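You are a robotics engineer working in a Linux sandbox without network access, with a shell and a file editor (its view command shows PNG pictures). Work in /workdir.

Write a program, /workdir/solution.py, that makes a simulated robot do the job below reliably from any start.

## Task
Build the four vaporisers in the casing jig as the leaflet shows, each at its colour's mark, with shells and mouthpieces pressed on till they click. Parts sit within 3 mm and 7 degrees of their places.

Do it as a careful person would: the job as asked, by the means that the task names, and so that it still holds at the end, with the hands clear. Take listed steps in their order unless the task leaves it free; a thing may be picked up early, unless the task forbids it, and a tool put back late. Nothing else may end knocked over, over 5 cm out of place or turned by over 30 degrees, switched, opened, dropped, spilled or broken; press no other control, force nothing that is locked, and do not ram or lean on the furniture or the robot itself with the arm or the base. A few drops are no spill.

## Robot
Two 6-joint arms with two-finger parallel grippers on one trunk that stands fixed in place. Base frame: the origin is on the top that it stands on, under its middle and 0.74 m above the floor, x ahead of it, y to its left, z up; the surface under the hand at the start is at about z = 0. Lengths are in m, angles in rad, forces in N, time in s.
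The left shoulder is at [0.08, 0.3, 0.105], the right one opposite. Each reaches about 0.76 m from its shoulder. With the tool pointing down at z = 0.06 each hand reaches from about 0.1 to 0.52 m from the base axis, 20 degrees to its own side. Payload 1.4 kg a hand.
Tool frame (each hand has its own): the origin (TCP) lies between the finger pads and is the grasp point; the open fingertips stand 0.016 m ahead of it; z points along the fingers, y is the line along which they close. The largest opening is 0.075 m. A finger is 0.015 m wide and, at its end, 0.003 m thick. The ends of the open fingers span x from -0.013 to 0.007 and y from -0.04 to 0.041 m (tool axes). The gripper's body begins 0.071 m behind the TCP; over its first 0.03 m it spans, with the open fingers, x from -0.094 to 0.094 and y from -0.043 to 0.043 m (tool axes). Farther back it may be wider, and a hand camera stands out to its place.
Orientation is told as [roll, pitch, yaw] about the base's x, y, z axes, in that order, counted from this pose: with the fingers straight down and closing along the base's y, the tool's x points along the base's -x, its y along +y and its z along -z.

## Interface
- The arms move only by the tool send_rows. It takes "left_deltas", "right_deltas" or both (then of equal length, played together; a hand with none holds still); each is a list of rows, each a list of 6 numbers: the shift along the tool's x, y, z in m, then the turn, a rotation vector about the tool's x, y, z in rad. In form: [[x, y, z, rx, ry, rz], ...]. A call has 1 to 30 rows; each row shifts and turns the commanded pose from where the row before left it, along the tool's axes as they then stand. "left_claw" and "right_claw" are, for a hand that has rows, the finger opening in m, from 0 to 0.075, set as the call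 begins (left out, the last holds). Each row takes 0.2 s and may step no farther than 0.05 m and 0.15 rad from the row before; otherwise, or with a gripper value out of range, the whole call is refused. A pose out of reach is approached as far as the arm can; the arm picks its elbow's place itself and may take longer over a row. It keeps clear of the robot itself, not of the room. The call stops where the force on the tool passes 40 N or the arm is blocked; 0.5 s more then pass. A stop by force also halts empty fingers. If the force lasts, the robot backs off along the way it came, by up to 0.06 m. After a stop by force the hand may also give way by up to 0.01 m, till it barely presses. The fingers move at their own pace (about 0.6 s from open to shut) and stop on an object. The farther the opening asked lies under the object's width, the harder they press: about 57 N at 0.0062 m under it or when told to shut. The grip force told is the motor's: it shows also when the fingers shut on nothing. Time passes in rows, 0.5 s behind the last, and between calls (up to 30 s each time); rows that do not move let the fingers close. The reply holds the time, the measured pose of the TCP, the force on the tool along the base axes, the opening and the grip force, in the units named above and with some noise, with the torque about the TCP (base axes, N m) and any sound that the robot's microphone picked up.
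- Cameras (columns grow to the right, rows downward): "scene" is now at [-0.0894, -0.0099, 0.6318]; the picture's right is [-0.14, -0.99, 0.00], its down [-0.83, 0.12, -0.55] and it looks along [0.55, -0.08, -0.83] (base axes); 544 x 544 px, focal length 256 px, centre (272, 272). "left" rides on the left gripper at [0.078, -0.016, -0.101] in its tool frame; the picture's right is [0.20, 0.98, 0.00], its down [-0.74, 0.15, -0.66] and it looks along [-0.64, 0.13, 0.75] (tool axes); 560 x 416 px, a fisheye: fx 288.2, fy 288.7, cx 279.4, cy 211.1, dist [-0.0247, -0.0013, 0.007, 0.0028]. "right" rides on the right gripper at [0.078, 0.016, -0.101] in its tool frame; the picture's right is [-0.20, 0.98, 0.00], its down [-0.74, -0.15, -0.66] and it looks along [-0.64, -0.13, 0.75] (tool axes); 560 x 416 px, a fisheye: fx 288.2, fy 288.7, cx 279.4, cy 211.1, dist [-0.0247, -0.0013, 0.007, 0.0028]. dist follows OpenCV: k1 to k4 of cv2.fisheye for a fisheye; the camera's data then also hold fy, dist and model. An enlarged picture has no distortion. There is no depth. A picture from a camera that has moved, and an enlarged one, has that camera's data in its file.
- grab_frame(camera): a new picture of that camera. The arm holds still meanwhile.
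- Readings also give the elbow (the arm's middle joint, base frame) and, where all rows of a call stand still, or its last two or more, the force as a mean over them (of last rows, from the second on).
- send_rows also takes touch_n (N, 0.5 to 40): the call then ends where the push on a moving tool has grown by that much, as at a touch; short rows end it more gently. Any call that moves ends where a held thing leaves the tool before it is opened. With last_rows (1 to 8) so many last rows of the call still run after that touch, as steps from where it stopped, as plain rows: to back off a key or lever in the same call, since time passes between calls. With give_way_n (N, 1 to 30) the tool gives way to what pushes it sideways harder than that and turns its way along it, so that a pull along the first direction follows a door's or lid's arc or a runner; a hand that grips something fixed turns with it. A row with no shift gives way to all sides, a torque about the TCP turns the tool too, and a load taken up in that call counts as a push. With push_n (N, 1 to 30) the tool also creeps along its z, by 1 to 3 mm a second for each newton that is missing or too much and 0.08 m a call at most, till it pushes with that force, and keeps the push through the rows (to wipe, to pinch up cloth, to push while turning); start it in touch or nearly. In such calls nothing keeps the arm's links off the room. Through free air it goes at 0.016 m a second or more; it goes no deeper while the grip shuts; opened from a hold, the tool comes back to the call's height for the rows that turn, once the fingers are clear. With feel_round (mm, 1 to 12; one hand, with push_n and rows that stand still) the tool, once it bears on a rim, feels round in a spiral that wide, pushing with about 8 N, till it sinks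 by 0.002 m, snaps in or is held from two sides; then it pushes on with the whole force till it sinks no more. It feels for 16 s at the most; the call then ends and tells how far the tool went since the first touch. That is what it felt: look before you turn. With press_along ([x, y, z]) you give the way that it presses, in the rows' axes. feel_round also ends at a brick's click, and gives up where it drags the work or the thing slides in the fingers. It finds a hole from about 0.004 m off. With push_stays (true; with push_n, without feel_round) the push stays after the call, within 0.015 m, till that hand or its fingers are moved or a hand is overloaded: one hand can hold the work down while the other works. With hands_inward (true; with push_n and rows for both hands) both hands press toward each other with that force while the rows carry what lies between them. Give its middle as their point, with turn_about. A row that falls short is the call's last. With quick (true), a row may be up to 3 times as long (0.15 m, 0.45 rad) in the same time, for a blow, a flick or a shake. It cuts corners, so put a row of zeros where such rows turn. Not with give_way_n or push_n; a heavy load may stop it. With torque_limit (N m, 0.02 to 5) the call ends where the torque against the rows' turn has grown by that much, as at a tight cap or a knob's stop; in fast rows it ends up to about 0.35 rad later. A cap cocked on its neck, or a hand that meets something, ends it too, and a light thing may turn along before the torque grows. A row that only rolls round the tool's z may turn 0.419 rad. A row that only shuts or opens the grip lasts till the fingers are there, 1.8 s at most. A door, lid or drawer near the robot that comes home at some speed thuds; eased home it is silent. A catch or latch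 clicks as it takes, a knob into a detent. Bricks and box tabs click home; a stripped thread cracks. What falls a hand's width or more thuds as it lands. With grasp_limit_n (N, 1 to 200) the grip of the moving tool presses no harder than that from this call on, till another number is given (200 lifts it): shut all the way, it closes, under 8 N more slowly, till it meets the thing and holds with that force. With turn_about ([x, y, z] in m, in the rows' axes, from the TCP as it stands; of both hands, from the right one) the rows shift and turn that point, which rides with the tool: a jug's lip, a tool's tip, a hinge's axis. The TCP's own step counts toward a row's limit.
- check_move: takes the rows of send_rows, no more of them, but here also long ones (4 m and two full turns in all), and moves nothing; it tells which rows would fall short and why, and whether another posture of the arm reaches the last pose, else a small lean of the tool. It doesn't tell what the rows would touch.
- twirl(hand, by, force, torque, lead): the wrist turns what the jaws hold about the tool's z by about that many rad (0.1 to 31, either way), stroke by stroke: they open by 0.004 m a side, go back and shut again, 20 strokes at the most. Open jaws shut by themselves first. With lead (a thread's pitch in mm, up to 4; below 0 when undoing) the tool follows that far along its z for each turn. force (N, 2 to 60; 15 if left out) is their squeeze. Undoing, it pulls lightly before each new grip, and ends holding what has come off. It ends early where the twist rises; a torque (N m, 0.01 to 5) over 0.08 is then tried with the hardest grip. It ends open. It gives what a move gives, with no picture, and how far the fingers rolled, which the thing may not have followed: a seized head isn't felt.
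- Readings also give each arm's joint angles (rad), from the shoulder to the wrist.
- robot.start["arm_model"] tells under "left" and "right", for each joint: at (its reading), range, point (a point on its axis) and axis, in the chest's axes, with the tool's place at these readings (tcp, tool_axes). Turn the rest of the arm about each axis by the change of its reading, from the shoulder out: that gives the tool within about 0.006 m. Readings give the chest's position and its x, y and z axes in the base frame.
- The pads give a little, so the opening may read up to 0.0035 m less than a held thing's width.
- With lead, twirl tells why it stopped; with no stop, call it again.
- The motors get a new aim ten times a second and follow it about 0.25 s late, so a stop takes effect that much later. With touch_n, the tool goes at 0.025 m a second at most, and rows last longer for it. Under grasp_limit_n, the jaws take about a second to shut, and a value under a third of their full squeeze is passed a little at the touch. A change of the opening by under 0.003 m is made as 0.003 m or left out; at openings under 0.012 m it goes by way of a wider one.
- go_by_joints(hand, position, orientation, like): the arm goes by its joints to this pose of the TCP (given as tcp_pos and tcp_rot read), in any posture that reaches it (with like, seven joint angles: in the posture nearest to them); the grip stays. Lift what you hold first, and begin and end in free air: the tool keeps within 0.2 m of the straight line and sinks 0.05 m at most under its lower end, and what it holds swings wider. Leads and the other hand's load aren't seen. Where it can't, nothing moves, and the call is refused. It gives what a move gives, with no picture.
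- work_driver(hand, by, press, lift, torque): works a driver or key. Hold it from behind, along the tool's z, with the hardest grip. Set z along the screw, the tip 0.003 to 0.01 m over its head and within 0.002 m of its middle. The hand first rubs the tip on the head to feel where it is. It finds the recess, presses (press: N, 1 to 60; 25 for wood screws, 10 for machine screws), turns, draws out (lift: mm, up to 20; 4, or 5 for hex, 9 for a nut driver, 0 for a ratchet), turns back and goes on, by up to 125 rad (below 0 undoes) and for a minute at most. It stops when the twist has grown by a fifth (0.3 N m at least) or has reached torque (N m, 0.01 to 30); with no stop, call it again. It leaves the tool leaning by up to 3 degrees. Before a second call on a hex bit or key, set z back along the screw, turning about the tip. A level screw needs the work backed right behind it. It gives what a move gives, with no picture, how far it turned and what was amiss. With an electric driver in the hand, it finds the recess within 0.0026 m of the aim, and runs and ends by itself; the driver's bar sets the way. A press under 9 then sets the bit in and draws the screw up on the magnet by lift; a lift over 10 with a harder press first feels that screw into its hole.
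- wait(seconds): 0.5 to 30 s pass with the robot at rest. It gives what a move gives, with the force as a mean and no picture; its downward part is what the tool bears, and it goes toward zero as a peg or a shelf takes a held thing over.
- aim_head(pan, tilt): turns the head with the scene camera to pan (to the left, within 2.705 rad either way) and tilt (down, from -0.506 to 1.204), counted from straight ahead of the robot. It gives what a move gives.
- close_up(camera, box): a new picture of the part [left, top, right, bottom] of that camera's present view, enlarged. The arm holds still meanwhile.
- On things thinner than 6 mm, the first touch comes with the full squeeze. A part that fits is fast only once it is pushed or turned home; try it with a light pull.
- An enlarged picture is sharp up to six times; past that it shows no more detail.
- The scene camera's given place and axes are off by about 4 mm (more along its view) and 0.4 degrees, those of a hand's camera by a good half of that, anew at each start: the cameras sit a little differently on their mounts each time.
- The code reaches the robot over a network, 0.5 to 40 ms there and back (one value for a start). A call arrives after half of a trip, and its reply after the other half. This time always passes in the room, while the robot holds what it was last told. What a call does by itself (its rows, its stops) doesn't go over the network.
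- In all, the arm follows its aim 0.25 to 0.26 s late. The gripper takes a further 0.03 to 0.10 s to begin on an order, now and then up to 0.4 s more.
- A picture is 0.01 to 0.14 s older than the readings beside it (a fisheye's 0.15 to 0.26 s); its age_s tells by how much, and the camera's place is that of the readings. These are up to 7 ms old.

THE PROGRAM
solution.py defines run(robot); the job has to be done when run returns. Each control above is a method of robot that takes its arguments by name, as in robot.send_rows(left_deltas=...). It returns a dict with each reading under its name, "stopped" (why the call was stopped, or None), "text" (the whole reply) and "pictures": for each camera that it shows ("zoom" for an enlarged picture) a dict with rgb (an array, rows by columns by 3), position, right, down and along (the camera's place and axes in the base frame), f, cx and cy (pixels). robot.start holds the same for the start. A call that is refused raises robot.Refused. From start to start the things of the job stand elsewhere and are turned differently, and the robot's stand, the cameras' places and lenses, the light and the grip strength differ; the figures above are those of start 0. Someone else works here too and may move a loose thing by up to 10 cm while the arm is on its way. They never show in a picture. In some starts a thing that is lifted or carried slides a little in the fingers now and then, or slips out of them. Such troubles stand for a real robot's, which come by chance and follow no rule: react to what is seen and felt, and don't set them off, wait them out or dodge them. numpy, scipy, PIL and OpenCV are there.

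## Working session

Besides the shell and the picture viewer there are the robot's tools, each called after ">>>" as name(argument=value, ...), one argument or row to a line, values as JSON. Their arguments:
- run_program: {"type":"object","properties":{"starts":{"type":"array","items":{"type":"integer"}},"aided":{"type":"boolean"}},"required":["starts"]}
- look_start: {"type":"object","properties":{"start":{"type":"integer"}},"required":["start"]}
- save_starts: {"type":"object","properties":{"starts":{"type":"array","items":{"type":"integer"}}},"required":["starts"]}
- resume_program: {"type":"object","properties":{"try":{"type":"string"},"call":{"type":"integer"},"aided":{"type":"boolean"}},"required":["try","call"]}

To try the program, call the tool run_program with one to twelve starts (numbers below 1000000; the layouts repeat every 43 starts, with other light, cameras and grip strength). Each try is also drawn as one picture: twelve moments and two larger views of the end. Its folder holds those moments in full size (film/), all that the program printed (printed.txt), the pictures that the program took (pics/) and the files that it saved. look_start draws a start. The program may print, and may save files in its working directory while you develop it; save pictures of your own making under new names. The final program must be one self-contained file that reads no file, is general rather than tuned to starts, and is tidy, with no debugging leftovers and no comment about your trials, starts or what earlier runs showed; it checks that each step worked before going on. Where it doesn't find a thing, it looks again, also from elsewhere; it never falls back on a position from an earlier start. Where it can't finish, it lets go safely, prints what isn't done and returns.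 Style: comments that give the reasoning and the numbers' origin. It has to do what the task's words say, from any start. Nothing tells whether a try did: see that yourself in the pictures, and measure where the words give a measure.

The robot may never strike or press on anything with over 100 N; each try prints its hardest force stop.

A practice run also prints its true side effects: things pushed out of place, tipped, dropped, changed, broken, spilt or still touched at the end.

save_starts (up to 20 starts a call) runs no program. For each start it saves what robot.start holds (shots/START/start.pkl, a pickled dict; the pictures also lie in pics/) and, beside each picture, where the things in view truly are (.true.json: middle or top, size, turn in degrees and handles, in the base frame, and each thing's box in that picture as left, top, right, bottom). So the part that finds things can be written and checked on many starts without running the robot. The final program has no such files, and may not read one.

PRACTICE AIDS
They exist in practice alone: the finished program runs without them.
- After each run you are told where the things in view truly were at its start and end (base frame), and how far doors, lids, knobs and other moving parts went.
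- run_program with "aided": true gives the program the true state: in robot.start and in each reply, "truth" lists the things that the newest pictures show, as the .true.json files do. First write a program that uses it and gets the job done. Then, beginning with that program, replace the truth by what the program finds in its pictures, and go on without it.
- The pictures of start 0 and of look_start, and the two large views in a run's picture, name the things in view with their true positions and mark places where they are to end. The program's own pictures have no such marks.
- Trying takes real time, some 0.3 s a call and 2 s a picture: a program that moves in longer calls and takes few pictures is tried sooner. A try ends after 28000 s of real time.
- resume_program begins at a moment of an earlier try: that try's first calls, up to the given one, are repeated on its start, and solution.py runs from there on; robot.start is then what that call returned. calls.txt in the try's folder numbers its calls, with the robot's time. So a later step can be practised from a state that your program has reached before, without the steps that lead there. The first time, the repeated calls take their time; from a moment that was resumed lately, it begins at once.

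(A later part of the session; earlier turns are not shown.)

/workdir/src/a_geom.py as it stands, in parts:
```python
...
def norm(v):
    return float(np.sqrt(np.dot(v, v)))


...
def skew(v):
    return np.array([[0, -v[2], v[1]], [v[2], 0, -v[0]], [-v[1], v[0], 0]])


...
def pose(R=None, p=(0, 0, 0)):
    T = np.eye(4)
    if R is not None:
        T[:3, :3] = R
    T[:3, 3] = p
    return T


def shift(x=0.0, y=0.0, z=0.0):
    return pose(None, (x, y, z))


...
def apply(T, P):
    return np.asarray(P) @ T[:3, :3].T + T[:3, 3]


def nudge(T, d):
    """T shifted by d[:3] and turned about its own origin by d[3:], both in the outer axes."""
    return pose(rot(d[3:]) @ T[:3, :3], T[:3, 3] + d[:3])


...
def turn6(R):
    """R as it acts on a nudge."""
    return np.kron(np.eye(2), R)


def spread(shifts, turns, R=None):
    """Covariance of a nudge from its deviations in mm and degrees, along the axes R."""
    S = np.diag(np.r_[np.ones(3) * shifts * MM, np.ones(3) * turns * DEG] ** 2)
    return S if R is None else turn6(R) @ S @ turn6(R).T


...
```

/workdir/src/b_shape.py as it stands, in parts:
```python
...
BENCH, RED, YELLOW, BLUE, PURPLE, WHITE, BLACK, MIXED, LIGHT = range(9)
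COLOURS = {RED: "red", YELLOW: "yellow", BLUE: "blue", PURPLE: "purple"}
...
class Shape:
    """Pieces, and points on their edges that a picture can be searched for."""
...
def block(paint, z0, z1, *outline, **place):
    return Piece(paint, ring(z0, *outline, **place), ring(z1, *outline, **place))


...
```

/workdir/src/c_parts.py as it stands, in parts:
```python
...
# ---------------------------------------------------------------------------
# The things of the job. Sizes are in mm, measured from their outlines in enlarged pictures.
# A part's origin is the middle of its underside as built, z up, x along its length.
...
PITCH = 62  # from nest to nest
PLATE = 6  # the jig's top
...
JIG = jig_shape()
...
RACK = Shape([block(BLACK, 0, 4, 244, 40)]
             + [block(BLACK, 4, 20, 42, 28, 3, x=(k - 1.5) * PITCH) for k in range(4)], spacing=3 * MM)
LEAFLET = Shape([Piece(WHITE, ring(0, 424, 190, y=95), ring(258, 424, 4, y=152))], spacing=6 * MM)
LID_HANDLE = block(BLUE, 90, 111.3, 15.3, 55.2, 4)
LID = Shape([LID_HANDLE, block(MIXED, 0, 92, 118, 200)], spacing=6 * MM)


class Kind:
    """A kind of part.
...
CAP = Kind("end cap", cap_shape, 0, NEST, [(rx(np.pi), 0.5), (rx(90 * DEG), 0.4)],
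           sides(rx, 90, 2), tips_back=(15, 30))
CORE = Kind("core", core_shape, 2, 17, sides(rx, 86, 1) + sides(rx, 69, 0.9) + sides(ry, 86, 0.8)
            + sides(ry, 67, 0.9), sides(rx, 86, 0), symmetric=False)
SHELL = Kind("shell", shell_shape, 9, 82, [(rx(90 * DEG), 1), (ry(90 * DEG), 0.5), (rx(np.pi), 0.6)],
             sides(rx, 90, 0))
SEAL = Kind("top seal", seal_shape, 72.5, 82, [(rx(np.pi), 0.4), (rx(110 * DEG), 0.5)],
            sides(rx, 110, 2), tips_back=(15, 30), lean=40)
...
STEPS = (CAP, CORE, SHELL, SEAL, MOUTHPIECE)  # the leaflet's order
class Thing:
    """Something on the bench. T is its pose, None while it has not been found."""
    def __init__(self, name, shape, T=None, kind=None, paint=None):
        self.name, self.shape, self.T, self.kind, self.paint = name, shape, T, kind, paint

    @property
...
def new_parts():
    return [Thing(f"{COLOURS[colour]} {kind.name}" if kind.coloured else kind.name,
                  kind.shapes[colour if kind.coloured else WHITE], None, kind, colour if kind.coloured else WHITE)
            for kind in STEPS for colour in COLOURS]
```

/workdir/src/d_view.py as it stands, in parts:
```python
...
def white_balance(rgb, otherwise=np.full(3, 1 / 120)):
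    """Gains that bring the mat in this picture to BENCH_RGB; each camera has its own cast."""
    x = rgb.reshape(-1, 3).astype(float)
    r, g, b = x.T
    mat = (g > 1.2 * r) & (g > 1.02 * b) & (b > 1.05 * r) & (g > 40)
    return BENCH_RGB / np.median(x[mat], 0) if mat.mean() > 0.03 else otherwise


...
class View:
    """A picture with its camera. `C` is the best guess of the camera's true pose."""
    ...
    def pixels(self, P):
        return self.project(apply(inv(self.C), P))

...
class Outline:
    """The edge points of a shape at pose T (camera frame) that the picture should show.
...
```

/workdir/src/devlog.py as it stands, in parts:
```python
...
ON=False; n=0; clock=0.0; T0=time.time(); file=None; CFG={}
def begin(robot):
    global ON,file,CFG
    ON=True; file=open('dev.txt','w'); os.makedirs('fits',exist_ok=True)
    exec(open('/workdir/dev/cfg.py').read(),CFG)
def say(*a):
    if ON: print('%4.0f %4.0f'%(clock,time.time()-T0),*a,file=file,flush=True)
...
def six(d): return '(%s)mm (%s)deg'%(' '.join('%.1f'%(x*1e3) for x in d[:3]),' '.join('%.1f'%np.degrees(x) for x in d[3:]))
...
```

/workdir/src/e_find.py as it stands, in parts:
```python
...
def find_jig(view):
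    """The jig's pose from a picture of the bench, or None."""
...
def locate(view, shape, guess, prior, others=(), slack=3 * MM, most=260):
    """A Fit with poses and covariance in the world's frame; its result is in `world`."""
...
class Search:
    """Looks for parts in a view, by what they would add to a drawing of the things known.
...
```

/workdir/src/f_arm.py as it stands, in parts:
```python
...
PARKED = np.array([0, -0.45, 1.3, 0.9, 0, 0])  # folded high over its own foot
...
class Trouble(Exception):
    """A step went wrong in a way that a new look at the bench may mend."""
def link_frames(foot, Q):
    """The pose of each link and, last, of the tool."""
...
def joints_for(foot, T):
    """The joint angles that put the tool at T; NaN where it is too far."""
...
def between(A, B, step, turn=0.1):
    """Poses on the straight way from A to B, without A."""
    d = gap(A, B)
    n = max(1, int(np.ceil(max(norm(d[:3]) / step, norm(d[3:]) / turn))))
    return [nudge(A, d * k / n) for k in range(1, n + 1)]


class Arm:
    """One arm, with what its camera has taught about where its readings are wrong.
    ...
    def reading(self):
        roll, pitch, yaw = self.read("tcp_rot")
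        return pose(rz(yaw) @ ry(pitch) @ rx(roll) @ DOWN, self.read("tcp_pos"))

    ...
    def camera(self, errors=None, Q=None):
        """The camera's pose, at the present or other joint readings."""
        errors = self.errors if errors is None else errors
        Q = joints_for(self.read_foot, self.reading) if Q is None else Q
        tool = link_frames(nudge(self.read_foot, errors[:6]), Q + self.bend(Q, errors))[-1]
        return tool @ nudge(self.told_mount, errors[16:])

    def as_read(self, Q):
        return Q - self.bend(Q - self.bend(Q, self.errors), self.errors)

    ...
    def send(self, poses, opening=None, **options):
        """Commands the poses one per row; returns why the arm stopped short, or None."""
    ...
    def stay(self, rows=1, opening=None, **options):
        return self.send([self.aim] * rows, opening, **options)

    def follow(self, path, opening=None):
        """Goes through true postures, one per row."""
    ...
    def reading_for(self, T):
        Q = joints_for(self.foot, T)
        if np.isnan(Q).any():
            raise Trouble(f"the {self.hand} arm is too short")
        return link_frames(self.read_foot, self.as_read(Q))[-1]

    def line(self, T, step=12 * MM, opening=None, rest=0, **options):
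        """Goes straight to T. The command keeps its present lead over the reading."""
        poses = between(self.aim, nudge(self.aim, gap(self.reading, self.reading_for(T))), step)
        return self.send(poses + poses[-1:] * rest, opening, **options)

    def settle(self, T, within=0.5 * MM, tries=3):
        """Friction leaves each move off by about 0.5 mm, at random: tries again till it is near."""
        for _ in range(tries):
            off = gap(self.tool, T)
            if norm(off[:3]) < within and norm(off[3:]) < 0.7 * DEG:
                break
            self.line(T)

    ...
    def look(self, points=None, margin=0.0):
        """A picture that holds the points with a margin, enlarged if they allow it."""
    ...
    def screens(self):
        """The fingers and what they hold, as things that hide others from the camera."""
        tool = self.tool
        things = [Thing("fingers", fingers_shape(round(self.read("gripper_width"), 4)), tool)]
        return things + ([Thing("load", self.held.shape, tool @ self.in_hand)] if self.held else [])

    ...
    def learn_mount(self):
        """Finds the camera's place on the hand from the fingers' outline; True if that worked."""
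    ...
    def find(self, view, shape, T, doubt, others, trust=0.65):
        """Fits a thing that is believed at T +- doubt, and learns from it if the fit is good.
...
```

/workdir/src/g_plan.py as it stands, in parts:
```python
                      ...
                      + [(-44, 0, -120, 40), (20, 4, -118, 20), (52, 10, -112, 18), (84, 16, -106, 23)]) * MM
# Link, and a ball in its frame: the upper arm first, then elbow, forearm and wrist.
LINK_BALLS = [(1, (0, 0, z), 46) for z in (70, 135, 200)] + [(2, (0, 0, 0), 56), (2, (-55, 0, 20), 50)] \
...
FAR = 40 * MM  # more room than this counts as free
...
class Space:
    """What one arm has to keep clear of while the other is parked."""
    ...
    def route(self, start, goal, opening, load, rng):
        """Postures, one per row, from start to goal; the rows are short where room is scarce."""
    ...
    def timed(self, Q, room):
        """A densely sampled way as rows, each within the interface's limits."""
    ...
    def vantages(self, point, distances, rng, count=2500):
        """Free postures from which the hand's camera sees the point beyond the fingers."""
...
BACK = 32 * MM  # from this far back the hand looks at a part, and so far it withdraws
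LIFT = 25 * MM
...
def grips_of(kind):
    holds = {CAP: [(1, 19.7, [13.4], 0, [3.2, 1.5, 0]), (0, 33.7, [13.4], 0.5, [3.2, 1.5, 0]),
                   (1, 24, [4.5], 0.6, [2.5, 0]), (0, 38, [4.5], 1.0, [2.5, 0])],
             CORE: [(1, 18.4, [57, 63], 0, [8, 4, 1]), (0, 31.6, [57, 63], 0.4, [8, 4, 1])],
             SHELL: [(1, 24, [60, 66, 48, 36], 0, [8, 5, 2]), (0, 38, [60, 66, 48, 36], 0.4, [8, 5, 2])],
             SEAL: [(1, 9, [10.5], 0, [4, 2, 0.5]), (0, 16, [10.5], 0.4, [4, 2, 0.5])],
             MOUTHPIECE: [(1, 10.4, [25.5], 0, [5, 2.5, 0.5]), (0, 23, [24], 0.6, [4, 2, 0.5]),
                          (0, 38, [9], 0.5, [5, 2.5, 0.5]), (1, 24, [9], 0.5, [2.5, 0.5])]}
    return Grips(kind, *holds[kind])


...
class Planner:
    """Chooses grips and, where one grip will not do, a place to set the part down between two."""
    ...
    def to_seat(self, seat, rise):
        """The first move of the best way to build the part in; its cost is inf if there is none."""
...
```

```bash
cd /workdir && python3 - <<'EOF'
p='/workdir/src/f_arm.py'; s=open(p).read()
old=s[s.index('    def line(self, T'):s.index('    def settle(')]
s=s.replace(old,'''    def line(self, *stops, step=12 * MM, opening=None, rest=0, **options):
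        """Goes straight from stop to stop. The command keeps its present lead over the reading."""
        poses = [self.aim]
        for T in stops:
            poses += between(poses[-1], nudge(self.aim, gap(self.reading, self.reading_for(T))), step)
        return self.send(poses[1:] + poses[-1:] * rest, opening, **options)

''')
open(p,'w').write(s)
p='/workdir/src/g_plan.py'; s=open(p).read()
s=s.replace("SEAL: [(1, 9, [10.5], 0, [4, 2, 0.5]), (0, 16, [10.5], 0.4, [4, 2, 0.5])]","SEAL: [(1, 9, [10.5], 0, [4, 2, 0.5, -0.5]), (0, 16, [10.5], 0.4, [4, 2, 0.5, -0.5])]")
open(p,'w').write(s)
p='/workdir/src/c_parts.py'; s=open(p).read()
s=s.replace('''LID = Shape([LID_HANDLE, block(MIXED, 0, 92, 118, 200)], spacing=6 * MM)
''','''LID = Shape([LID_HANDLE, block(MIXED, 0, 92, 118, 200)], spacing=6 * MM)
POLE_FOOT = Shape([block(MIXED, 0, 45, 110, 110, 54)], spacing=1)
ARM_PLATE = Shape([block(BLACK, 0, 3, 72, 204)], spacing=1)
''')
s=s.replace("self.name, self.shape, self.T, self.kind, self.paint = name, shape, T, kind, paint","self.name, self.shape, self.T, self.kind, self.paint = name, shape, T, kind, paint\n        self.doubt = None  # covariance of T")
open(p,'w').write(s)
EOF
cat > src/h_bench.py <<'EOF'
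from g_plan import *  # DEV


# ---------------------------------------------------------------------------
# The bench: what stands where, as the cameras last saw it.
# ---------------------------------------------------------------------------
class Nest:
    """A place in the jig, and the parts built in it so far."""

    def __init__(self, jig, k, colour):
        self.T, self.colour, self.parts = jig.T @ shift((k - 1.5) * PITCH * MM, 0, PLATE * MM), colour, []

    def seat(self, kind):
        return self.T @ shift(z=kind.level)


class Bench:
    def __init__(self, robot):
        self.robot, self.rng = robot, np.random.default_rng(0)
        self.arms = [Arm(robot, hand) for hand in ("left", "right")]
        self.parts, self.nests = new_parts(), []
        self.jig, self.furniture = None, []
        self.base = [Thing("pole", POLE_FOOT, shift(5 * MM))] + [
            Thing("plate", ARM_PLATE, shift(*arm.read_foot[:2, 3])) for arm in self.arms]
        self.out = None  # the arm that is not parked

    def things(self, without=None):
        """All that stands on the bench."""
        held = [arm.held for arm in self.arms]
        return [t for t in self.base + self.furniture + self.parts
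                if t.T is not None and t is not without and t not in held]

    def loose(self):
        built = [part for nest in self.nests for part in nest.parts]
        return [part for part in self.parts if part not in built]

    def space(self, arm):
        # As long as a part is missing, one as tall as a core may stand anywhere out of sight.
        floor = 0.0
        return Space(arm, self.arms[arm is self.arms[0]], self.things(), floor)

    # -- Getting about ----------------------------------------------------------

    def travel(self, arm, Q, opening=None):
        """Takes an arm to a posture through free air, after parking the other."""
        if self.out not in (None, arm):
            self.park()
        self.out = arm
        load = (arm.held.shape, arm.in_hand) if arm.held else None
        width = arm.read("gripper_width") if opening is None else max(opening, arm.opening)
        arm.follow(self.space(arm).route(arm.posture, Q, width, load, self.rng), opening)

    def go(self, arm, T, opening=None):
        Q = joints_for(arm.foot, T)
        if np.isnan(Q).any():
            raise Trouble(f"the {arm.hand} arm is too short")
        self.travel(arm, Q, opening)

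    def park(self):
        if self.out:
            self.travel(self.out, PARKED)
            self.out = None

    def unfold(self):
        """From the start, both hands go straight up and back; nothing has been seen yet."""
        for arm in self.arms:
            arm.learn_mount()
            Q = np.linspace(arm.posture, PARKED, 40)
            arm.follow(self.space(arm).timed(Q, np.full(len(Q), FAR)), 40 * MM)

    # -- The scene camera -------------------------------------------------------

    def overview(self, pan=0.0, tilt=1.05):
        """One sharp picture of the bench, put together from enlarged tiles; None without a jig in it."""
        self.robot.aim_head(pan=pan, tilt=tilt)
        frame = self.robot.grab_frame(camera="scene")["pictures"]["scene"]
        gains = white_balance(frame["rgb"][200:350, 200:350])
        coarse = View(frame, gains)
        jig = self.jig.T if self.jig else find_jig(coarse)
        if jig is None:
            return None
        corners = [(x, jig[1, 3] + y, 0) for x in (-0.05, 0.62) for y in (-0.5, 0.42)]
        uv = np.clip(coarse.pixels(np.array(corners)), 0, coarse.size - 1)
        low, high = uv.min(0) - (0, 12), uv.max(0)
        f = 1000  # gives about 1.3 px per mm at the bench
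        zoom, tile = f / frame["f"], coarse.size[0] * frame["f"] / f
        centre = (np.array([frame["cx"], frame["cy"]]) - low) * zoom
        size = tuple(int(n) for n in (high - low) * zoom)
        image, tiles = np.zeros((size[1], size[0], 3), np.uint8), [frame]
        counts = np.ceil((high - low) / (0.98 * tile)).astype(int)
        for u, v in itertools.product(*(np.linspace(a, max(a, b - tile), n) for a, b, n in zip(low, high, counts))):
            u, v = np.clip((u, v), 0, coarse.size - tile)
            box = [float(x) for x in (u, v, u + tile, v + tile)]
            tiles.append(self.robot.close_up(camera="scene", box=box)["pictures"]["zoom"])
        for picture in tiles:
            k = f / picture["f"]
            M = np.c_[k * np.eye(2), centre - 0.5 - k * (np.array([picture["cx"], picture["cy"]]) - 0.5)]
            cv2.warpAffine(picture["rgb"], M, size, image, cv2.INTER_LINEAR, cv2.BORDER_TRANSPARENT)
        view = View(dict(frame, rgb=image, f=f, cx=centre[0], cy=centre[1]), gains)
        # The jig lies level on the bench, which tells how the camera truly sits.
        prior = spread([6, 6, 12], 0.4, view.C[:3, :3]) + spread(0, [0, 0, 3])
        fit = locate(view, JIG, jig, prior, [p for p in self.parts if p.T is not None], 8 * MM)
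        dev.say("jig support", fit.support)  # DEV
        if fit.support < 0.4:
            return None
        if self.jig is None:
            P, ray = fit.world[:3, 3], fit.world[:3, 3] - view.C[:3, 3]
            self.jig = Thing("jig", JIG, pose(rz(np.arctan2(fit.world[1, 0], fit.world[0, 0])), P - ray * P[2] / ray[2]))
            self.nests = [Nest(self.jig, k, colour) for k, colour in enumerate(COLOURS)]
        view.C = self.jig.T @ inv(fit.T)
        return view

    def furnish(self, view):
        """Rack, leaflet and the next station's lid are sought where the station's plan has them,
        counted from the jig; the walls belong to the bench that the jig is screwed to."""
        self.furniture = [self.jig]
        for name, shape, place, play in (("rack", RACK, (0, 0.114), 15), ("leaflet", LEAFLET, (0, 0.218), 15),
                                         ("lid", LID, (-0.42, 0.045), 8)):
            fit = locate(view, shape, self.jig.T @ shift(*place), spread([play, play, 0.5], [0.1, 0.1, 3]), slack=2 * play * MM)
            dev.say(name, fit.support, dev.six(gap(self.jig.T @ shift(*place), fit.world)))  # DEV
            self.furniture.append(Thing(name, shape, fit.world))
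        for size, place in (((100, 1400), (0.572, 0)), ((2000, 100), (0, 0.462)), ((420, 420), (-0.7, 0.18))):
            height = 900 if 100 in size else 150
            self.furniture.append(Thing("wall", Shape([block(MIXED, 0, height, *size)], spacing=1), self.jig.T @ shift(*place)))

    def zone(self, P):
        """Whether a part of this job can be at P: between lid and wall, and not behind the leaflet."""
        x, y, _ = apply(inv(self.jig.T), P)
        return -0.37 < x < 0.52 and y < (0.225 if abs(x) < 0.21 else 0.4) and P[0] > -0.08

    def robot_screens(self):
        """The parked robot as it hides the bench from a camera."""
        screens = [self.base[0]]
        for arm in self.arms:
            screens.append(Thing("foot", ARM_FOOT, shift(*arm.read_foot[:2, 3])))
            screens.append(Thing("upper arm", UPPER_ARM, link_frames(arm.foot, arm.posture)[1]))
        return screens

    def search(self, view, distance, screens=()):
        flat = self.furniture[:3] + self.base[1:]
        search = Search(view, flat, self.robot_screens() + list(screens), self.zone, distance)
        found = search.run([p for p in self.parts if p.T is None], [p for p in self.parts if p.T is not None])
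        for part in found:
            leaning = part.kind is CORE and part.T[2, 2] < 0.9
            part.doubt = spread([2.5, 2.5, 3 if leaning else 0.7], [4, 4, 5] if leaning else [1, 1, 5])
            dev.say("found", part.name, (part.middle * 1e3).round(), "tilt", round(np.arccos(part.T[2, 2]) / DEG))  # DEV
        return found

    def survey(self):
        """Looks at the whole bench anew."""
        self.park()
        views = (self.overview(*aim) for aim in ((0, 1.05), (-0.3, 0.95), (0.3, 0.95)))
        view = next((view for view in views if view is not None), None)
        if view is None:
            raise Trouble("the jig is not to be seen")
        self.furnish(view)
        for part in self.loose():
            part.T = None
        self.search(view, 0.75)
        dev.scene(view, self.parts)  # DEV

    # -- The hand cameras -------------------------------------------------------

    def calibrate(self, arm):
        """Shows the arm the jig from the postures that teach it most."""
        space = self.space(arm)
        space.floor = 0.085
        choices = np.vstack([space.vantages(self.jig.T[:3, 3], (0.2, far), self.rng)[:40] for far in (0.27, 0.4)])
        good, mounted = 0, 0
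        for _ in range(10):
            def worth(Q):
                read = arm.as_read(Q)
                slopes = arm.slopes(lambda errors: inv(arm.camera(errors, read)) @ self.jig.T)
                far = norm(arm.camera(None, read)[:3, 3] - self.jig.T[:3, 3]) / 0.25
                return (np.linalg.slogdet(slopes @ arm.doubt @ slopes.T + arm.REST * far ** 2)[1] - 12 * np.log(far)
                        - 2 * norm((Q - arm.posture) * Space.REACH))
            if good == 5 or len(choices) == 0:
                break
            best = np.argmax([worth(Q) for Q in choices])
            self.travel(arm, choices[best], (40 * MM, 14 * MM)[min(mounted, 1)])
            choices = np.delete(choices, best, 0)
            if mounted < 2:
                mounted += arm.learn_mount()
            view = arm.look(apply(self.jig.T, JIG.corners) if good else None, 20 * MM)
            before = arm.camera()  # DEV
            fit = arm.find(view, JIG, self.jig.T, np.zeros((6, 6)), self.things(self.jig), trust=0.55)
            dev.fit(view, fit, "calibrate")  # DEV
            dev.say("   surprise %.1f" % fit.surprise, dev.six(gap(before, arm.camera())), "left", dev.six(gap(self.jig.T, fit.world)))  # DEV
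            good += fit.support > 0.55 and fit.surprise < 5
        dev.say(arm.hand, dev.six(arm.errors[:6]), arm.errors[6:16] / DEG, dev.six(arm.errors[16:]))  # DEV
        if good < 3:
            raise Trouble(f"the {arm.hand} hand's camera does not find the jig")
EOF
cat > src/i_job.py <<'EOF'
from h_bench import *  # DEV


def carried(doubt, lever):
    """The covariance of a pose, for a point that is fixed to it at `lever`."""
    A = np.eye(6)
    A[:3, 3:] = -skew(lever)
    return A @ doubt @ A.T


class Job(Bench):
    def near(self, part, reach=0.12):
        return [t for t in self.things(part) if t.shape.radius < 0.2 and norm(t.middle - part.middle) < t.shape.radius + reach]

    def sight(self, arm, part):
        """Where this arm will meet a loose part."""
        view = arm.look(apply(part.T, part.shape.corners), 16 * MM)
        guesses = [part.T] if part.kind.symmetric else [part.T, part.T @ pose(rz(np.pi))]
        fits = [arm.find(view, part.shape, T, part.doubt, self.near(part), trust=2) for T in guesses]
        k = np.argmax([f.sharpness for f in fits])
        fit = arm.find(view, part.shape, guesses[k], part.doubt, self.near(part))
        dev.fit(view, fit, part.name)  # DEV
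        dev.say("   sharp", [round(f.sharpness, 2) for f in fits], "surprise %.1f" % fit.surprise, dev.six(gap(guesses[k], fit.world)))  # DEV
        if fit.support < 0.55:
            raise Trouble(f"the {part.name} is not where it was")
        part.T, part.doubt = fit.world, fit.doubt + spread(1, 0.5)
        return k == 0

    def feel_load(self, arm, view, doubt, others=()):
        """Measures how the held part sits in the fingers; doubt is in the tool's axes, about the TCP."""
        part, M = arm.held, inv(arm.mount)
        R = turn6(M[:3, :3])
        prior = R @ carried(doubt, arm.in_hand[:3, 3]) @ R.T
        back = inv(view.C)
        others = [(t.shape, back @ t.T) for t in list(others) + arm.screens()[:1]]
        fit = Fit(view, part.shape, M @ arm.in_hand, prior, others, 4 * MM)
        dev.say("   in hand", dev.six(gap(arm.in_hand, arm.mount @ fit.T)), "sd", dev.six(np.sqrt(np.diag(R.T @ np.linalg.inv(fit.info + np.linalg.inv(prior)) @ R))))  # DEV
        if fit.support > 0.5:
            arm.in_hand = arm.mount @ fit.T
        return fit

    def take(self, move):
        arm, part = move.arm, move.part
        self.go(arm, part.T @ move.G @ shift(z=-BACK), move.opening)
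        for _ in range(3):
            if not self.sight(arm, part):
                return False
            tool = part.T @ move.G
            off = gap(arm.tool, tool @ shift(z=-BACK))
            if norm(off[:3]) < 6 * MM and norm(off[3:]) < 8 * DEG:
                break
            arm.line(tool @ shift(z=-BACK), rest=1)
        arm.line(tool @ shift(z=-0.8 * BACK), tool @ shift(z=-2 * MM), step=8 * MM)
        arm.settle(tool, 0.6 * MM)
        in_hand = inv(arm.tool) @ part.T
        dev.say("   closing", dev.six(gap(inv(move.G), in_hand)), arm.force)  # DEV
        arm.stay(opening=0.0)
        dev.say("   width", arm.read("gripper_width") / MM, move.width / MM, arm.read("grasp_force"), arm.force)  # DEV
        # The jaws have centred the part and squared it up between them.
        off = gap(inv(move.G) @ shift(z=move.height), in_hand @ shift(z=move.height)) * [1, 0, 1, 0, 1, 0]
        arm.held, arm.in_hand = part, nudge(inv(move.G) @ shift(z=move.height), off) @ shift(z=-move.height)
        arm.line(shift(z=LIFT) @ arm.tool, step=8 * MM, rest=1)
        view = arm.look(apply(arm.tool @ arm.in_hand, part.shape.corners), 8 * MM)
        fit = self.feel_load(arm, view, spread([1.5, 0.8, 1.5], [1.5, 3, 1.5]))
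        dev.fit(view, fit, "held")  # DEV
        return True

    def let_go(self, move):
        arm = move.arm
        arm.stay(opening=move.release)
        move.part.T = arm.tool @ arm.in_hand
        arm.held = None
        arm.line(arm.tool @ shift(z=-BACK), step=8 * MM, rest=1)

    def set_down(self, move):
        arm, part = move.arm, move.part
        self.go(arm, shift(z=LIFT) @ move.target @ inv(arm.in_hand))
        view = arm.look(apply(arm.tool @ arm.in_hand, part.shape.corners), 8 * MM)
        fit = self.feel_load(arm, view, spread([1.5, 0.5, 1.5], [1, 3, 1]))
        dev.fit(view, fit, "held")  # DEV
        tool = move.target @ inv(arm.in_hand)
        arm.line(shift(z=4 * MM) @ tool, step=8 * MM)
        why = arm.line(shift(z=-5 * MM) @ tool, step=1.2 * MM, touch_n=3.5)
        dev.say("   down", why, dev.six(gap(tool, arm.tool)), arm.force)  # DEV
        self.let_go(move)
        part.T, part.doubt = move.rest, spread([2.5, 2.5, 0.7], [1, 1, 4])

    def build_in(self, move, nest):
        arm, part, kind = move.arm, move.part, move.part.kind
        rise = kind.entry - kind.level
        self.go(arm, shift(z=rise + 14 * MM) @ move.target @ inv(arm.in_hand))
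        others = self.things(self.jig)
        top = shift(z=rise) @ move.target
        view = arm.look(np.vstack([apply(arm.tool @ arm.in_hand, part.shape.corners), nest.T[:3, 3]]), 55 * MM)
        held = self.feel_load(arm, view, spread([1.5, 0.5, 1.5], [1, 3, 1]), others)
        fit = arm.find(view, JIG, self.jig.T, np.zeros((6, 6)), others)
        dev.fit(view, [held, fit], "jig")  # DEV
        dev.say("   jig", dev.six(gap(self.jig.T, fit.world)), "sd", dev.six(np.sqrt(np.diag(fit.doubt))))  # DEV
        local = fit.world @ inv(self.jig.T)
        base = next((p for p in nest.parts[::-1] if p.kind in (CAP, SHELL)), self.jig)
        base_T = local @ base.T
        doubt = carried(fit.doubt, base_T[:3, 3] - fit.world[:3, 3]) + (base is not self.jig) * spread([0.6, 0.6, 0.5], [0.8, 0.8, 1.5])
        seat = local @ move.target
        for height in (5, 3.5):
            arm.line(shift(z=rise + height * MM) @ seat @ inv(arm.in_hand), step=6 * MM, rest=1)
            view = arm.look(np.vstack([apply(arm.tool @ arm.in_hand, part.shape.corners), apply(top, part.shape.corners[part.shape.corners[:, 2] < MM]),
                                       *([apply(base.T, base.shape.corners)] if kind is SHELL else [])]), 18 * MM)
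            held = self.feel_load(arm, view, spread([0.5, 0.3, 0.5], [0.5, 1, 0.5]), others)
            around = [Thing(t.name, t.shape, local @ t.T) for t in self.things(base)]
            fit = locate(view, base.shape, base_T, doubt + spread(0.5, 0.15), around + arm.screens())
            dev.fit(view, [held, fit], "aim")  # DEV
            dev.say("   base", dev.six(gap(base_T, fit.world)))  # DEV
            if fit.support > 0.5:
                base_T = fit.world
            seat = base_T @ inv(base.T) @ move.target
            dev.say("   off", dev.six(gap(seat, arm.tool @ arm.in_hand)))  # DEV
        tool = seat @ inv(arm.in_hand)
        arm.line(shift(z=rise + 1.5 * MM) @ tool)
        arm.settle(shift(z=rise + 1.5 * MM) @ tool, 0.5 * MM)
        height, free = rise + 1.5 * MM, arm.force
        goal = shift(z=height) @ tool
        lead = gap(arm.reading, arm.aim)
        limit = {CAP: 10, CORE: 10, SEAL: 15}.get(kind, 30)
        while height > -25 * MM:
            height -= 6 * MM if kind is SHELL and 16 * MM < height < 58 * MM else 2 * MM
            why = arm.send(between(arm.aim, nudge(arm.reading_for(shift(z=height) @ tool), lead), 3 * MM))
            dev.say("   h %.0f" % (height / MM), dev.six(gap(seat, arm.tool @ arm.in_hand)), (arm.force - free).round(), arm.read("gripper_width"))  # DEV
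            if why or (arm.force - free)[2] > limit:
                break
        arm.send(between(arm.aim, nudge(arm.reading, lead), 3 * MM))
        dev.say("   eased", dev.six(gap(seat, arm.tool @ arm.in_hand)), (arm.force - free).round())  # DEV
        self.let_go(move)
        view = arm.look(apply(seat, part.shape.corners), 18 * MM)
        fit = locate(view, part.shape, seat, spread([1, 1, 3], 2), self.things(part) + arm.screens(), 5 * MM)
        dev.fit(view, fit, "built")  # DEV
        dev.say("   built", dev.six(gap(seat, fit.world)))  # DEV
        part.T = move.target
        nest.parts.append(part)

    def next_move(self, kind, nests):
        options = []
        for nest in nests if kind.coloured else nests[:1]:
            for part in self.loose():
                if part.kind is kind and part.T is not None and part.paint in (nest.colour, WHITE):
                    move = Planner(self.arms, self.things(), part).to_seat(nest.seat(kind), kind.entry - kind.level + 14 * MM)
                    options.append((move.cost + 0.3 * (move.arm is not self.out), move, nest))
        return min(options, key=lambda option: option[0])[1:]

    def work(self):
        self.unfold()
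        self.survey()
        for arm in self.arms:
            self.calibrate(arm)
        for step, kind in enumerate(STEPS):
            while nests := [nest for nest in dev.choose(self) if len(nest.parts) == step]:
                move, nest = self.next_move(kind, nests)
                if np.isinf(move.cost):
                    raise Trouble(f"no grip on the {move.part.name}")
                dev.say("MOVE", move.part.name, move.arm.hand, "cost %.1f width %.0f height %.0f lean %.0f" % (move.cost, move.width / MM, move.height / MM, np.arccos(-move.G[2, 2]) / DEG), "final" if move.final else "via")  # DEV
                if self.take(move):
                    self.build_in(move, nest) if move.final else self.set_down(move)
        self.park()


def run(robot):
    dev.begin(robot)  # DEV
    job = Job(robot)
    try:
        job.work()
    except Trouble as trouble:
        dev.say("TROUBLE", trouble)  # DEV
        print(trouble)
EOF
cat >> src/devlog.py <<'EOF'
def scene(view,parts):
    if not ON: return
    global n
    from d_view import Outline,inv
    im=np.ascontiguousarray(np.clip(view.image*125,0,255).astype('u1')[...,::-1])
    for p in parts:
        if p.T is not None:
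            for u,v in Outline(view,p.shape,inv(view.C)@p.T,most=60).uv: cv2.circle(im,(int(u*16),int(v*16)),14,(255,0,255),-1,cv2.LINE_AA,4)
    n+=1; cv2.imwrite('fits/%03d.jpg'%n,im,[1,88]); say('   #%d scene; missing'%n,[p.name for p in parts if p.T is None])
def start_number(): return int(re.search(r'start(\d+)',os.getcwd()).group(1))
def choose(job): return [job.nests[k] for k in CFG.get('NESTS',{}).get(start_number(),range(4))]
EOF
python3 - <<'EOF'
p='/workdir/src/c_parts.py'; s=open(p).read()
s=s.replace('''ARM_PLATE = ''','''ARM_FOOT = Shape([block(MIXED, 0, 135, 72, 72, 30, x=4)], spacing=1)
UPPER_ARM = Shape([block(MIXED, 10, 300, 80, 80, 15)], spacing=1)
ARM_PLATE = ''')
open(p,'w').write(s)
EOF
cat > dev/cfg.py <<'EOF'
NESTS={0:[0],2:[2],10:[3],11:[0]}
EOF
cat > solution.py <<'EOF'
import sys; sys.path.insert(0,'/workdir/src')
from i_job import run
EOF
cp solution.py dev/stub.py; python3 -c "
import sys; sys.path.insert(0,'src'); import i_job"
```

```text
(no output)
```

>>> run_program(
  starts=[0,2,10,11],
)

```text
start 0: the program ran to its end; ended at 248 s after 194 calls; force stops 1, the hardest at 44 N; side effects: none; picture: runs/009_start0/film.png
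truly, at the start (base frame, m): red end cap middle [0.228, 0.257, 0.009], turned -19.0 degrees; padded core middle [0.332, 0.035, 0.028], turned -4.0 degrees; top seal middle [0.137, 0.041, 0.007], turned 33.0 degrees; yellow end cap middle [0.429, 0.241, 0.009], turned -80.0 degrees; padded core middle [0.496, -0.335, 0.04], turned 162.0 degrees; top seal middle [0.155, -0.162, 0.007], turned -119.0 degrees; blue end cap middle [0.142, -0.107, 0.009], turned -76.0 degrees; top seal middle [0.435, -0.059, 0.007], turned 117.0 degrees; purple end cap middle [0.085, -0.011, 0.009], turned 29.0 degrees; padded core middle [0.072, -0.095, 0.04], turned -180.0 degrees; top seal middle [0.153, -0.255, 0.007], turned 76.0 degrees; red shell middle [0.366, 0.114, 0.012], turned -145.0 degrees; red mouthpiece middle [0.375, -0.23, 0.01], turned 26.0 degrees; yellow shell middle [0.195, 0.197, 0.037], turned -115.0 degrees; yellow mouthpiece middle [0.33, -0.293, 0.01], turned -97.0 degrees; blue shell middle [0.195, 0.12, 0.012], turned -9.0 degrees
truly, at the end (base frame, m): red end cap middle [0.253, 0.033, 0.015], turned -88.0 degrees; padded core middle [0.328, 0.001, 0.02], turned 65.0 degrees; top seal middle [0.126, 0.043, 0.007], turned 30.0 degrees; yellow end cap middle [0.429, 0.241, 0.009], turned -80.0 degrees; padded core middle [0.496, -0.335, 0.04], turned 162.0 degrees; top seal middle [0.155, -0.162, 0.007], turned -119.0 degrees; blue end cap middle [0.142, -0.107, 0.009], turned -76.0 degrees; padded core middle [0.163, -0.359, 0.04], turned -82.0 degrees; top seal middle [0.435, -0.059, 0.007], turned 117.0 degrees; purple end cap middle [0.085, -0.011, 0.009], turned 29.0 degrees; padded core middle [0.292, 0.086, 0.009], turned 27.0 degrees; top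 seal middle [0.153, -0.255, 0.007], turned 76.0 degrees; red shell middle [0.311, 0.043, 0.023], turned 86.0 degrees; red mouthpiece middle [0.375, -0.23, 0.01], turned 26.0 degrees; yellow shell middle [0.195, 0.197, 0.037], turned -115.0 degrees; yellow mouthpiece middle [0.33, -0.293, 0.01], turned -97.0 degrees
no grip on the red mouthpiece

start 2: the program ran to its end; ended at 83 s after 50 calls; force stops 0; side effects: none; picture: runs/009_start2/film.png
truly, at the start (base frame, m): red end cap middle [0.435, 0.343, 0.009], turned -72.0 degrees; padded core middle [0.222, 0.175, 0.04], turned -59.0 degrees; top seal middle [0.357, 0.058, 0.007], turned 40.0 degrees; yellow end cap middle [0.174, 0.008, 0.009], turned -172.0 degrees; padded core middle [0.368, -0.003, 0.04], turned -170.0 degrees; top seal middle [0.401, -0.339, 0.007], turned 2.0 degrees; blue end cap middle [0.354, 0.126, 0.009], turned 145.0 degrees; padded core middle [0.435, 0.224, 0.04], turned -36.0 degrees; top seal middle [0.112, -0.008, 0.007], turned -121.0 degrees; purple end cap middle [0.206, 0.089, 0.009], turned 119.0 degrees; padded core middle [0.263, 0.085, 0.046], turned 105.0 degrees; top seal middle [0.15, -0.272, 0.007], turned -105.0 degrees; red shell middle [0.476, 0.147, 0.037], turned -116.0 degrees; red mouthpiece middle [0.413, -0.15, 0.01], turned 117.0 degrees; yellow shell middle [0.185, 0.252, 0.012], turned -143.0 degrees; yellow mouthpiece middle [0.322, -0.195, 0.01], turned -74.0 degrees
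truly, at the end (base frame, m): red end cap middle [0.435, 0.343, 0.009], turned -72.0 degrees; padded core middle [0.222, 0.175, 0.04], turned -59.0 degrees; top seal middle [0.357, 0.058, 0.007], turned 40.0 degrees; yellow end cap middle [0.174, 0.008, 0.009], turned -172.0 degrees; padded core middle [0.368, -0.003, 0.04], turned -170.0 degrees; top seal middle [0.401, -0.339, 0.007], turned 2.0 degrees; blue end cap middle [0.354, 0.126, 0.009], turned 145.0 degrees; padded core middle [0.435, 0.224, 0.04], turned -36.0 degrees; top seal middle [0.112, -0.008, 0.007], turned -121.0 degrees; purple end cap middle [0.204, 0.089, 0.009], turned 118.0 degrees; padded core middle [0.234, 0.082, 0.011], turned -1.0 degrees; top seal middle [0.15, -0.272, 0.007], turned -105.0 degrees; red shell middle [0.476, 0.147, 0.037], turned -116.0 degrees; red mouthpiece middle [0.413, -0.15, 0.01], turned 117.0 degrees; yellow shell middle [0.185, 0.252, 0.012], turned -143.0 degrees; yellow mouthpiece middle [0.322, -0.195, 0.01], turned -74.0 degrees
the right hand's camera does not find the jig

start 10: the program crashed; ended at 5130 s after 928 calls; force stops 0; side effects: none; picture: runs/009_start10/film.png
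truly, at the start (base frame, m): red end cap middle [0.093, 0.033, 0.009], turned 63.0 degrees; padded core middle [0.368, 0.142, 0.04], turned -96.0 degrees; top seal middle [0.157, -0.03, 0.007], turned 164.0 degrees; yellow end cap middle [0.138, 0.107, 0.009], turned 52.0 degrees; padded core middle [0.072, 0.156, 0.04], turned 133.0 degrees; top seal middle [0.432, -0.149, 0.007], turned 89.0 degrees; blue end cap middle [0.224, 0.202, 0.009], turned 77.0 degrees; padded core middle [0.267, -0.021, 0.046], turned 150.0 degrees; top seal middle [0.199, 0.019, 0.007], turned -73.0 degrees; purple end cap middle [0.49, 0.37, 0.009], turned 21.0 degrees; padded core middle [0.351, 0.042, 0.015], turned 89.0 degrees; top seal middle [0.227, 0.108, 0.007], turned -22.0 degrees; red shell middle [0.477, 0.215, 0.012], turned 164.0 degrees; red mouthpiece middle [0.346, -0.136, 0.01], turned -158.0 degrees; yellow shell middle [0.308, 0.344, 0.012], turned -40.0 degrees; yellow mouthpiece middle [0.484, -0.162, 0.01], turned 100.0 degrees
truly, at the end (base frame, m): red end cap middle [0.093, 0.033, 0.009], turned 63.0 degrees; padded core middle [0.368, 0.142, 0.04], turned -96.0 degrees; top seal middle [0.157, -0.03, 0.007], turned 164.0 degrees; yellow end cap middle [0.138, 0.107, 0.009], turned 52.0 degrees; padded core middle [0.072, 0.156, 0.04], turned 133.0 degrees; top seal middle [0.432, -0.149, 0.007], turned 89.0 degrees; blue end cap middle [0.224, 0.202, 0.009], turned 77.0 degrees; padded core middle [0.267, -0.021, 0.046], turned 150.0 degrees; top seal middle [0.199, 0.019, 0.007], turned -73.0 degrees; purple end cap middle [0.303, -0.053, 0.015], turned -90.0 degrees; padded core middle [0.351, 0.042, 0.015], turned 89.0 degrees; top seal middle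 [0.227, 0.108, 0.007], turned -22.0 degrees; red shell middle [0.477, 0.215, 0.012], turned 164.0 degrees; red mouthpiece middle [0.346, -0.136, 0.01], turned -158.0 degrees; yellow shell middle [0.308, 0.344, 0.012], turned -40.0 degrees; yellow mouthpiece middle [0.484, -0.162, 0.01], turned 100.0 degrees
/workdir/src/f_arm.py:278: RuntimeWarning: invalid value encountered in sqrt
  slack = 1.5 * MM + 2.5 * np.sqrt(prior[0, 0] + prior[1, 1])
Traceback (most recent call last):
  File "/workdir/src/i_job.py", line 169, in run
    job.work()
    ~~~~~~~~^^
  File "/workdir/src/i_job.py", line 160, in work
    if self.take(move):
       ~~~~~~~~~^^^^^^
  File "/workdir/src/i_job.py", line 46, in take
    if not self.sight(arm, part):
           ~~~~~~~~~~^^^^^^^^^^^
  File "/workdir/src/i_job.py", line 19, in sight
    fits = [arm.find(view, part.shape, T, part.doubt, self.near(part), trust=2) for T in guesses]
            ~~~~~~~~^^^^^^^^^^^^^^^^^^^^^^^^^^^^^^^^^^^^^^^^^^^^^^^^^^^^^^^^^^^
  File "/workdir/src/f_arm.py", line 280, in find
    fit = Fit(view, shape, guess, prior, others, slack)
  File "/workdir/src/d_view.py", line 210, in __init__
    reach = int(np.clip(slack * scale, 3, 100))
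ValueError: cannot convert float NaN to integer

start 11: the program ran to its end; ended at 134 s after 76 calls; force stops 2, the hardest at 64 N; side effects: none; picture: runs/009_start11/film.png
truly, at the start (base frame, m): red end cap middle [0.153, 0.065, 0.009], turned -164.0 degrees; padded core middle [0.31, 0.252, 0.04], turned -91.0 degrees; top seal middle [0.097, 0.062, 0.007], turned 79.0 degrees; yellow end cap middle [0.432, -0.008, 0.009], turned 30.0 degrees; padded core middle [0.378, -0.279, 0.04], turned -88.0 degrees; top seal middle [0.286, -0.407, 0.007], turned -67.0 degrees; blue end cap middle [0.001, 0.212, 0.009], turned -103.0 degrees; padded core middle [0.104, -0.149, 0.04], turned -117.0 degrees; top seal middle [0.133, 0.002, 0.007], turned -163.0 degrees; purple end cap middle [0.182, -0.085, 0.009], turned 51.0 degrees; padded core middle [0.18, -0.233, 0.04], turned 6.0 degrees; top seal middle [0.114, -0.05, 0.007], turned 136.0 degrees; red shell middle [0.395, 0.18, 0.012], turned -26.0 degrees; red mouthpiece middle [0.435, -0.221, 0.01], turned 114.0 degrees; yellow shell middle [0.199, 0.195, 0.012], turned -5.0 degrees; yellow mouthpiece middle [0.327, -0.211, 0.01], turned 55.0 degrees
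truly, at the end (base frame, m): red end cap middle [0.152, 0.125, 0.009], turned -166.0 degrees; padded core middle [0.31, 0.252, 0.04], turned -91.0 degrees; top seal middle [0.097, 0.062, 0.007], turned 79.0 degrees; padded core middle [0.378, -0.279, 0.04], turned -88.0 degrees; top seal middle [0.286, -0.407, 0.007], turned -67.0 degrees; blue end cap middle [0.001, 0.212, 0.009], turned -103.0 degrees; padded core middle [0.104, -0.149, 0.04], turned -117.0 degrees; top seal middle [0.133, 0.002, 0.007], turned -163.0 degrees; purple end cap middle [0.182, -0.085, 0.009], turned 51.0 degrees; padded core middle [0.18, -0.233, 0.04], turned 6.0 degrees; top seal middle [0.114, -0.05, 0.007], turned 136.0 degrees; red shell middle [0.395, 0.18, 0.012], turned -26.0 degrees; red mouthpiece middle [0.435, -0.221, 0.01], turned 114.0 degrees; yellow shell middle [0.199, 0.195, 0.012], turned -5.0 degrees; yellow mouthpiece middle [0.327, -0.211, 0.01], turned 55.0 degrees; blue shell middle [0.303, 0.161, 0.012], turned 27.0 degrees
the left arm stopped on its way: stopped in row 3 (left hand): the force on the tool passed its limit at 64 N (the readings are from after the stop); the commanded pose is now the measured one
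```

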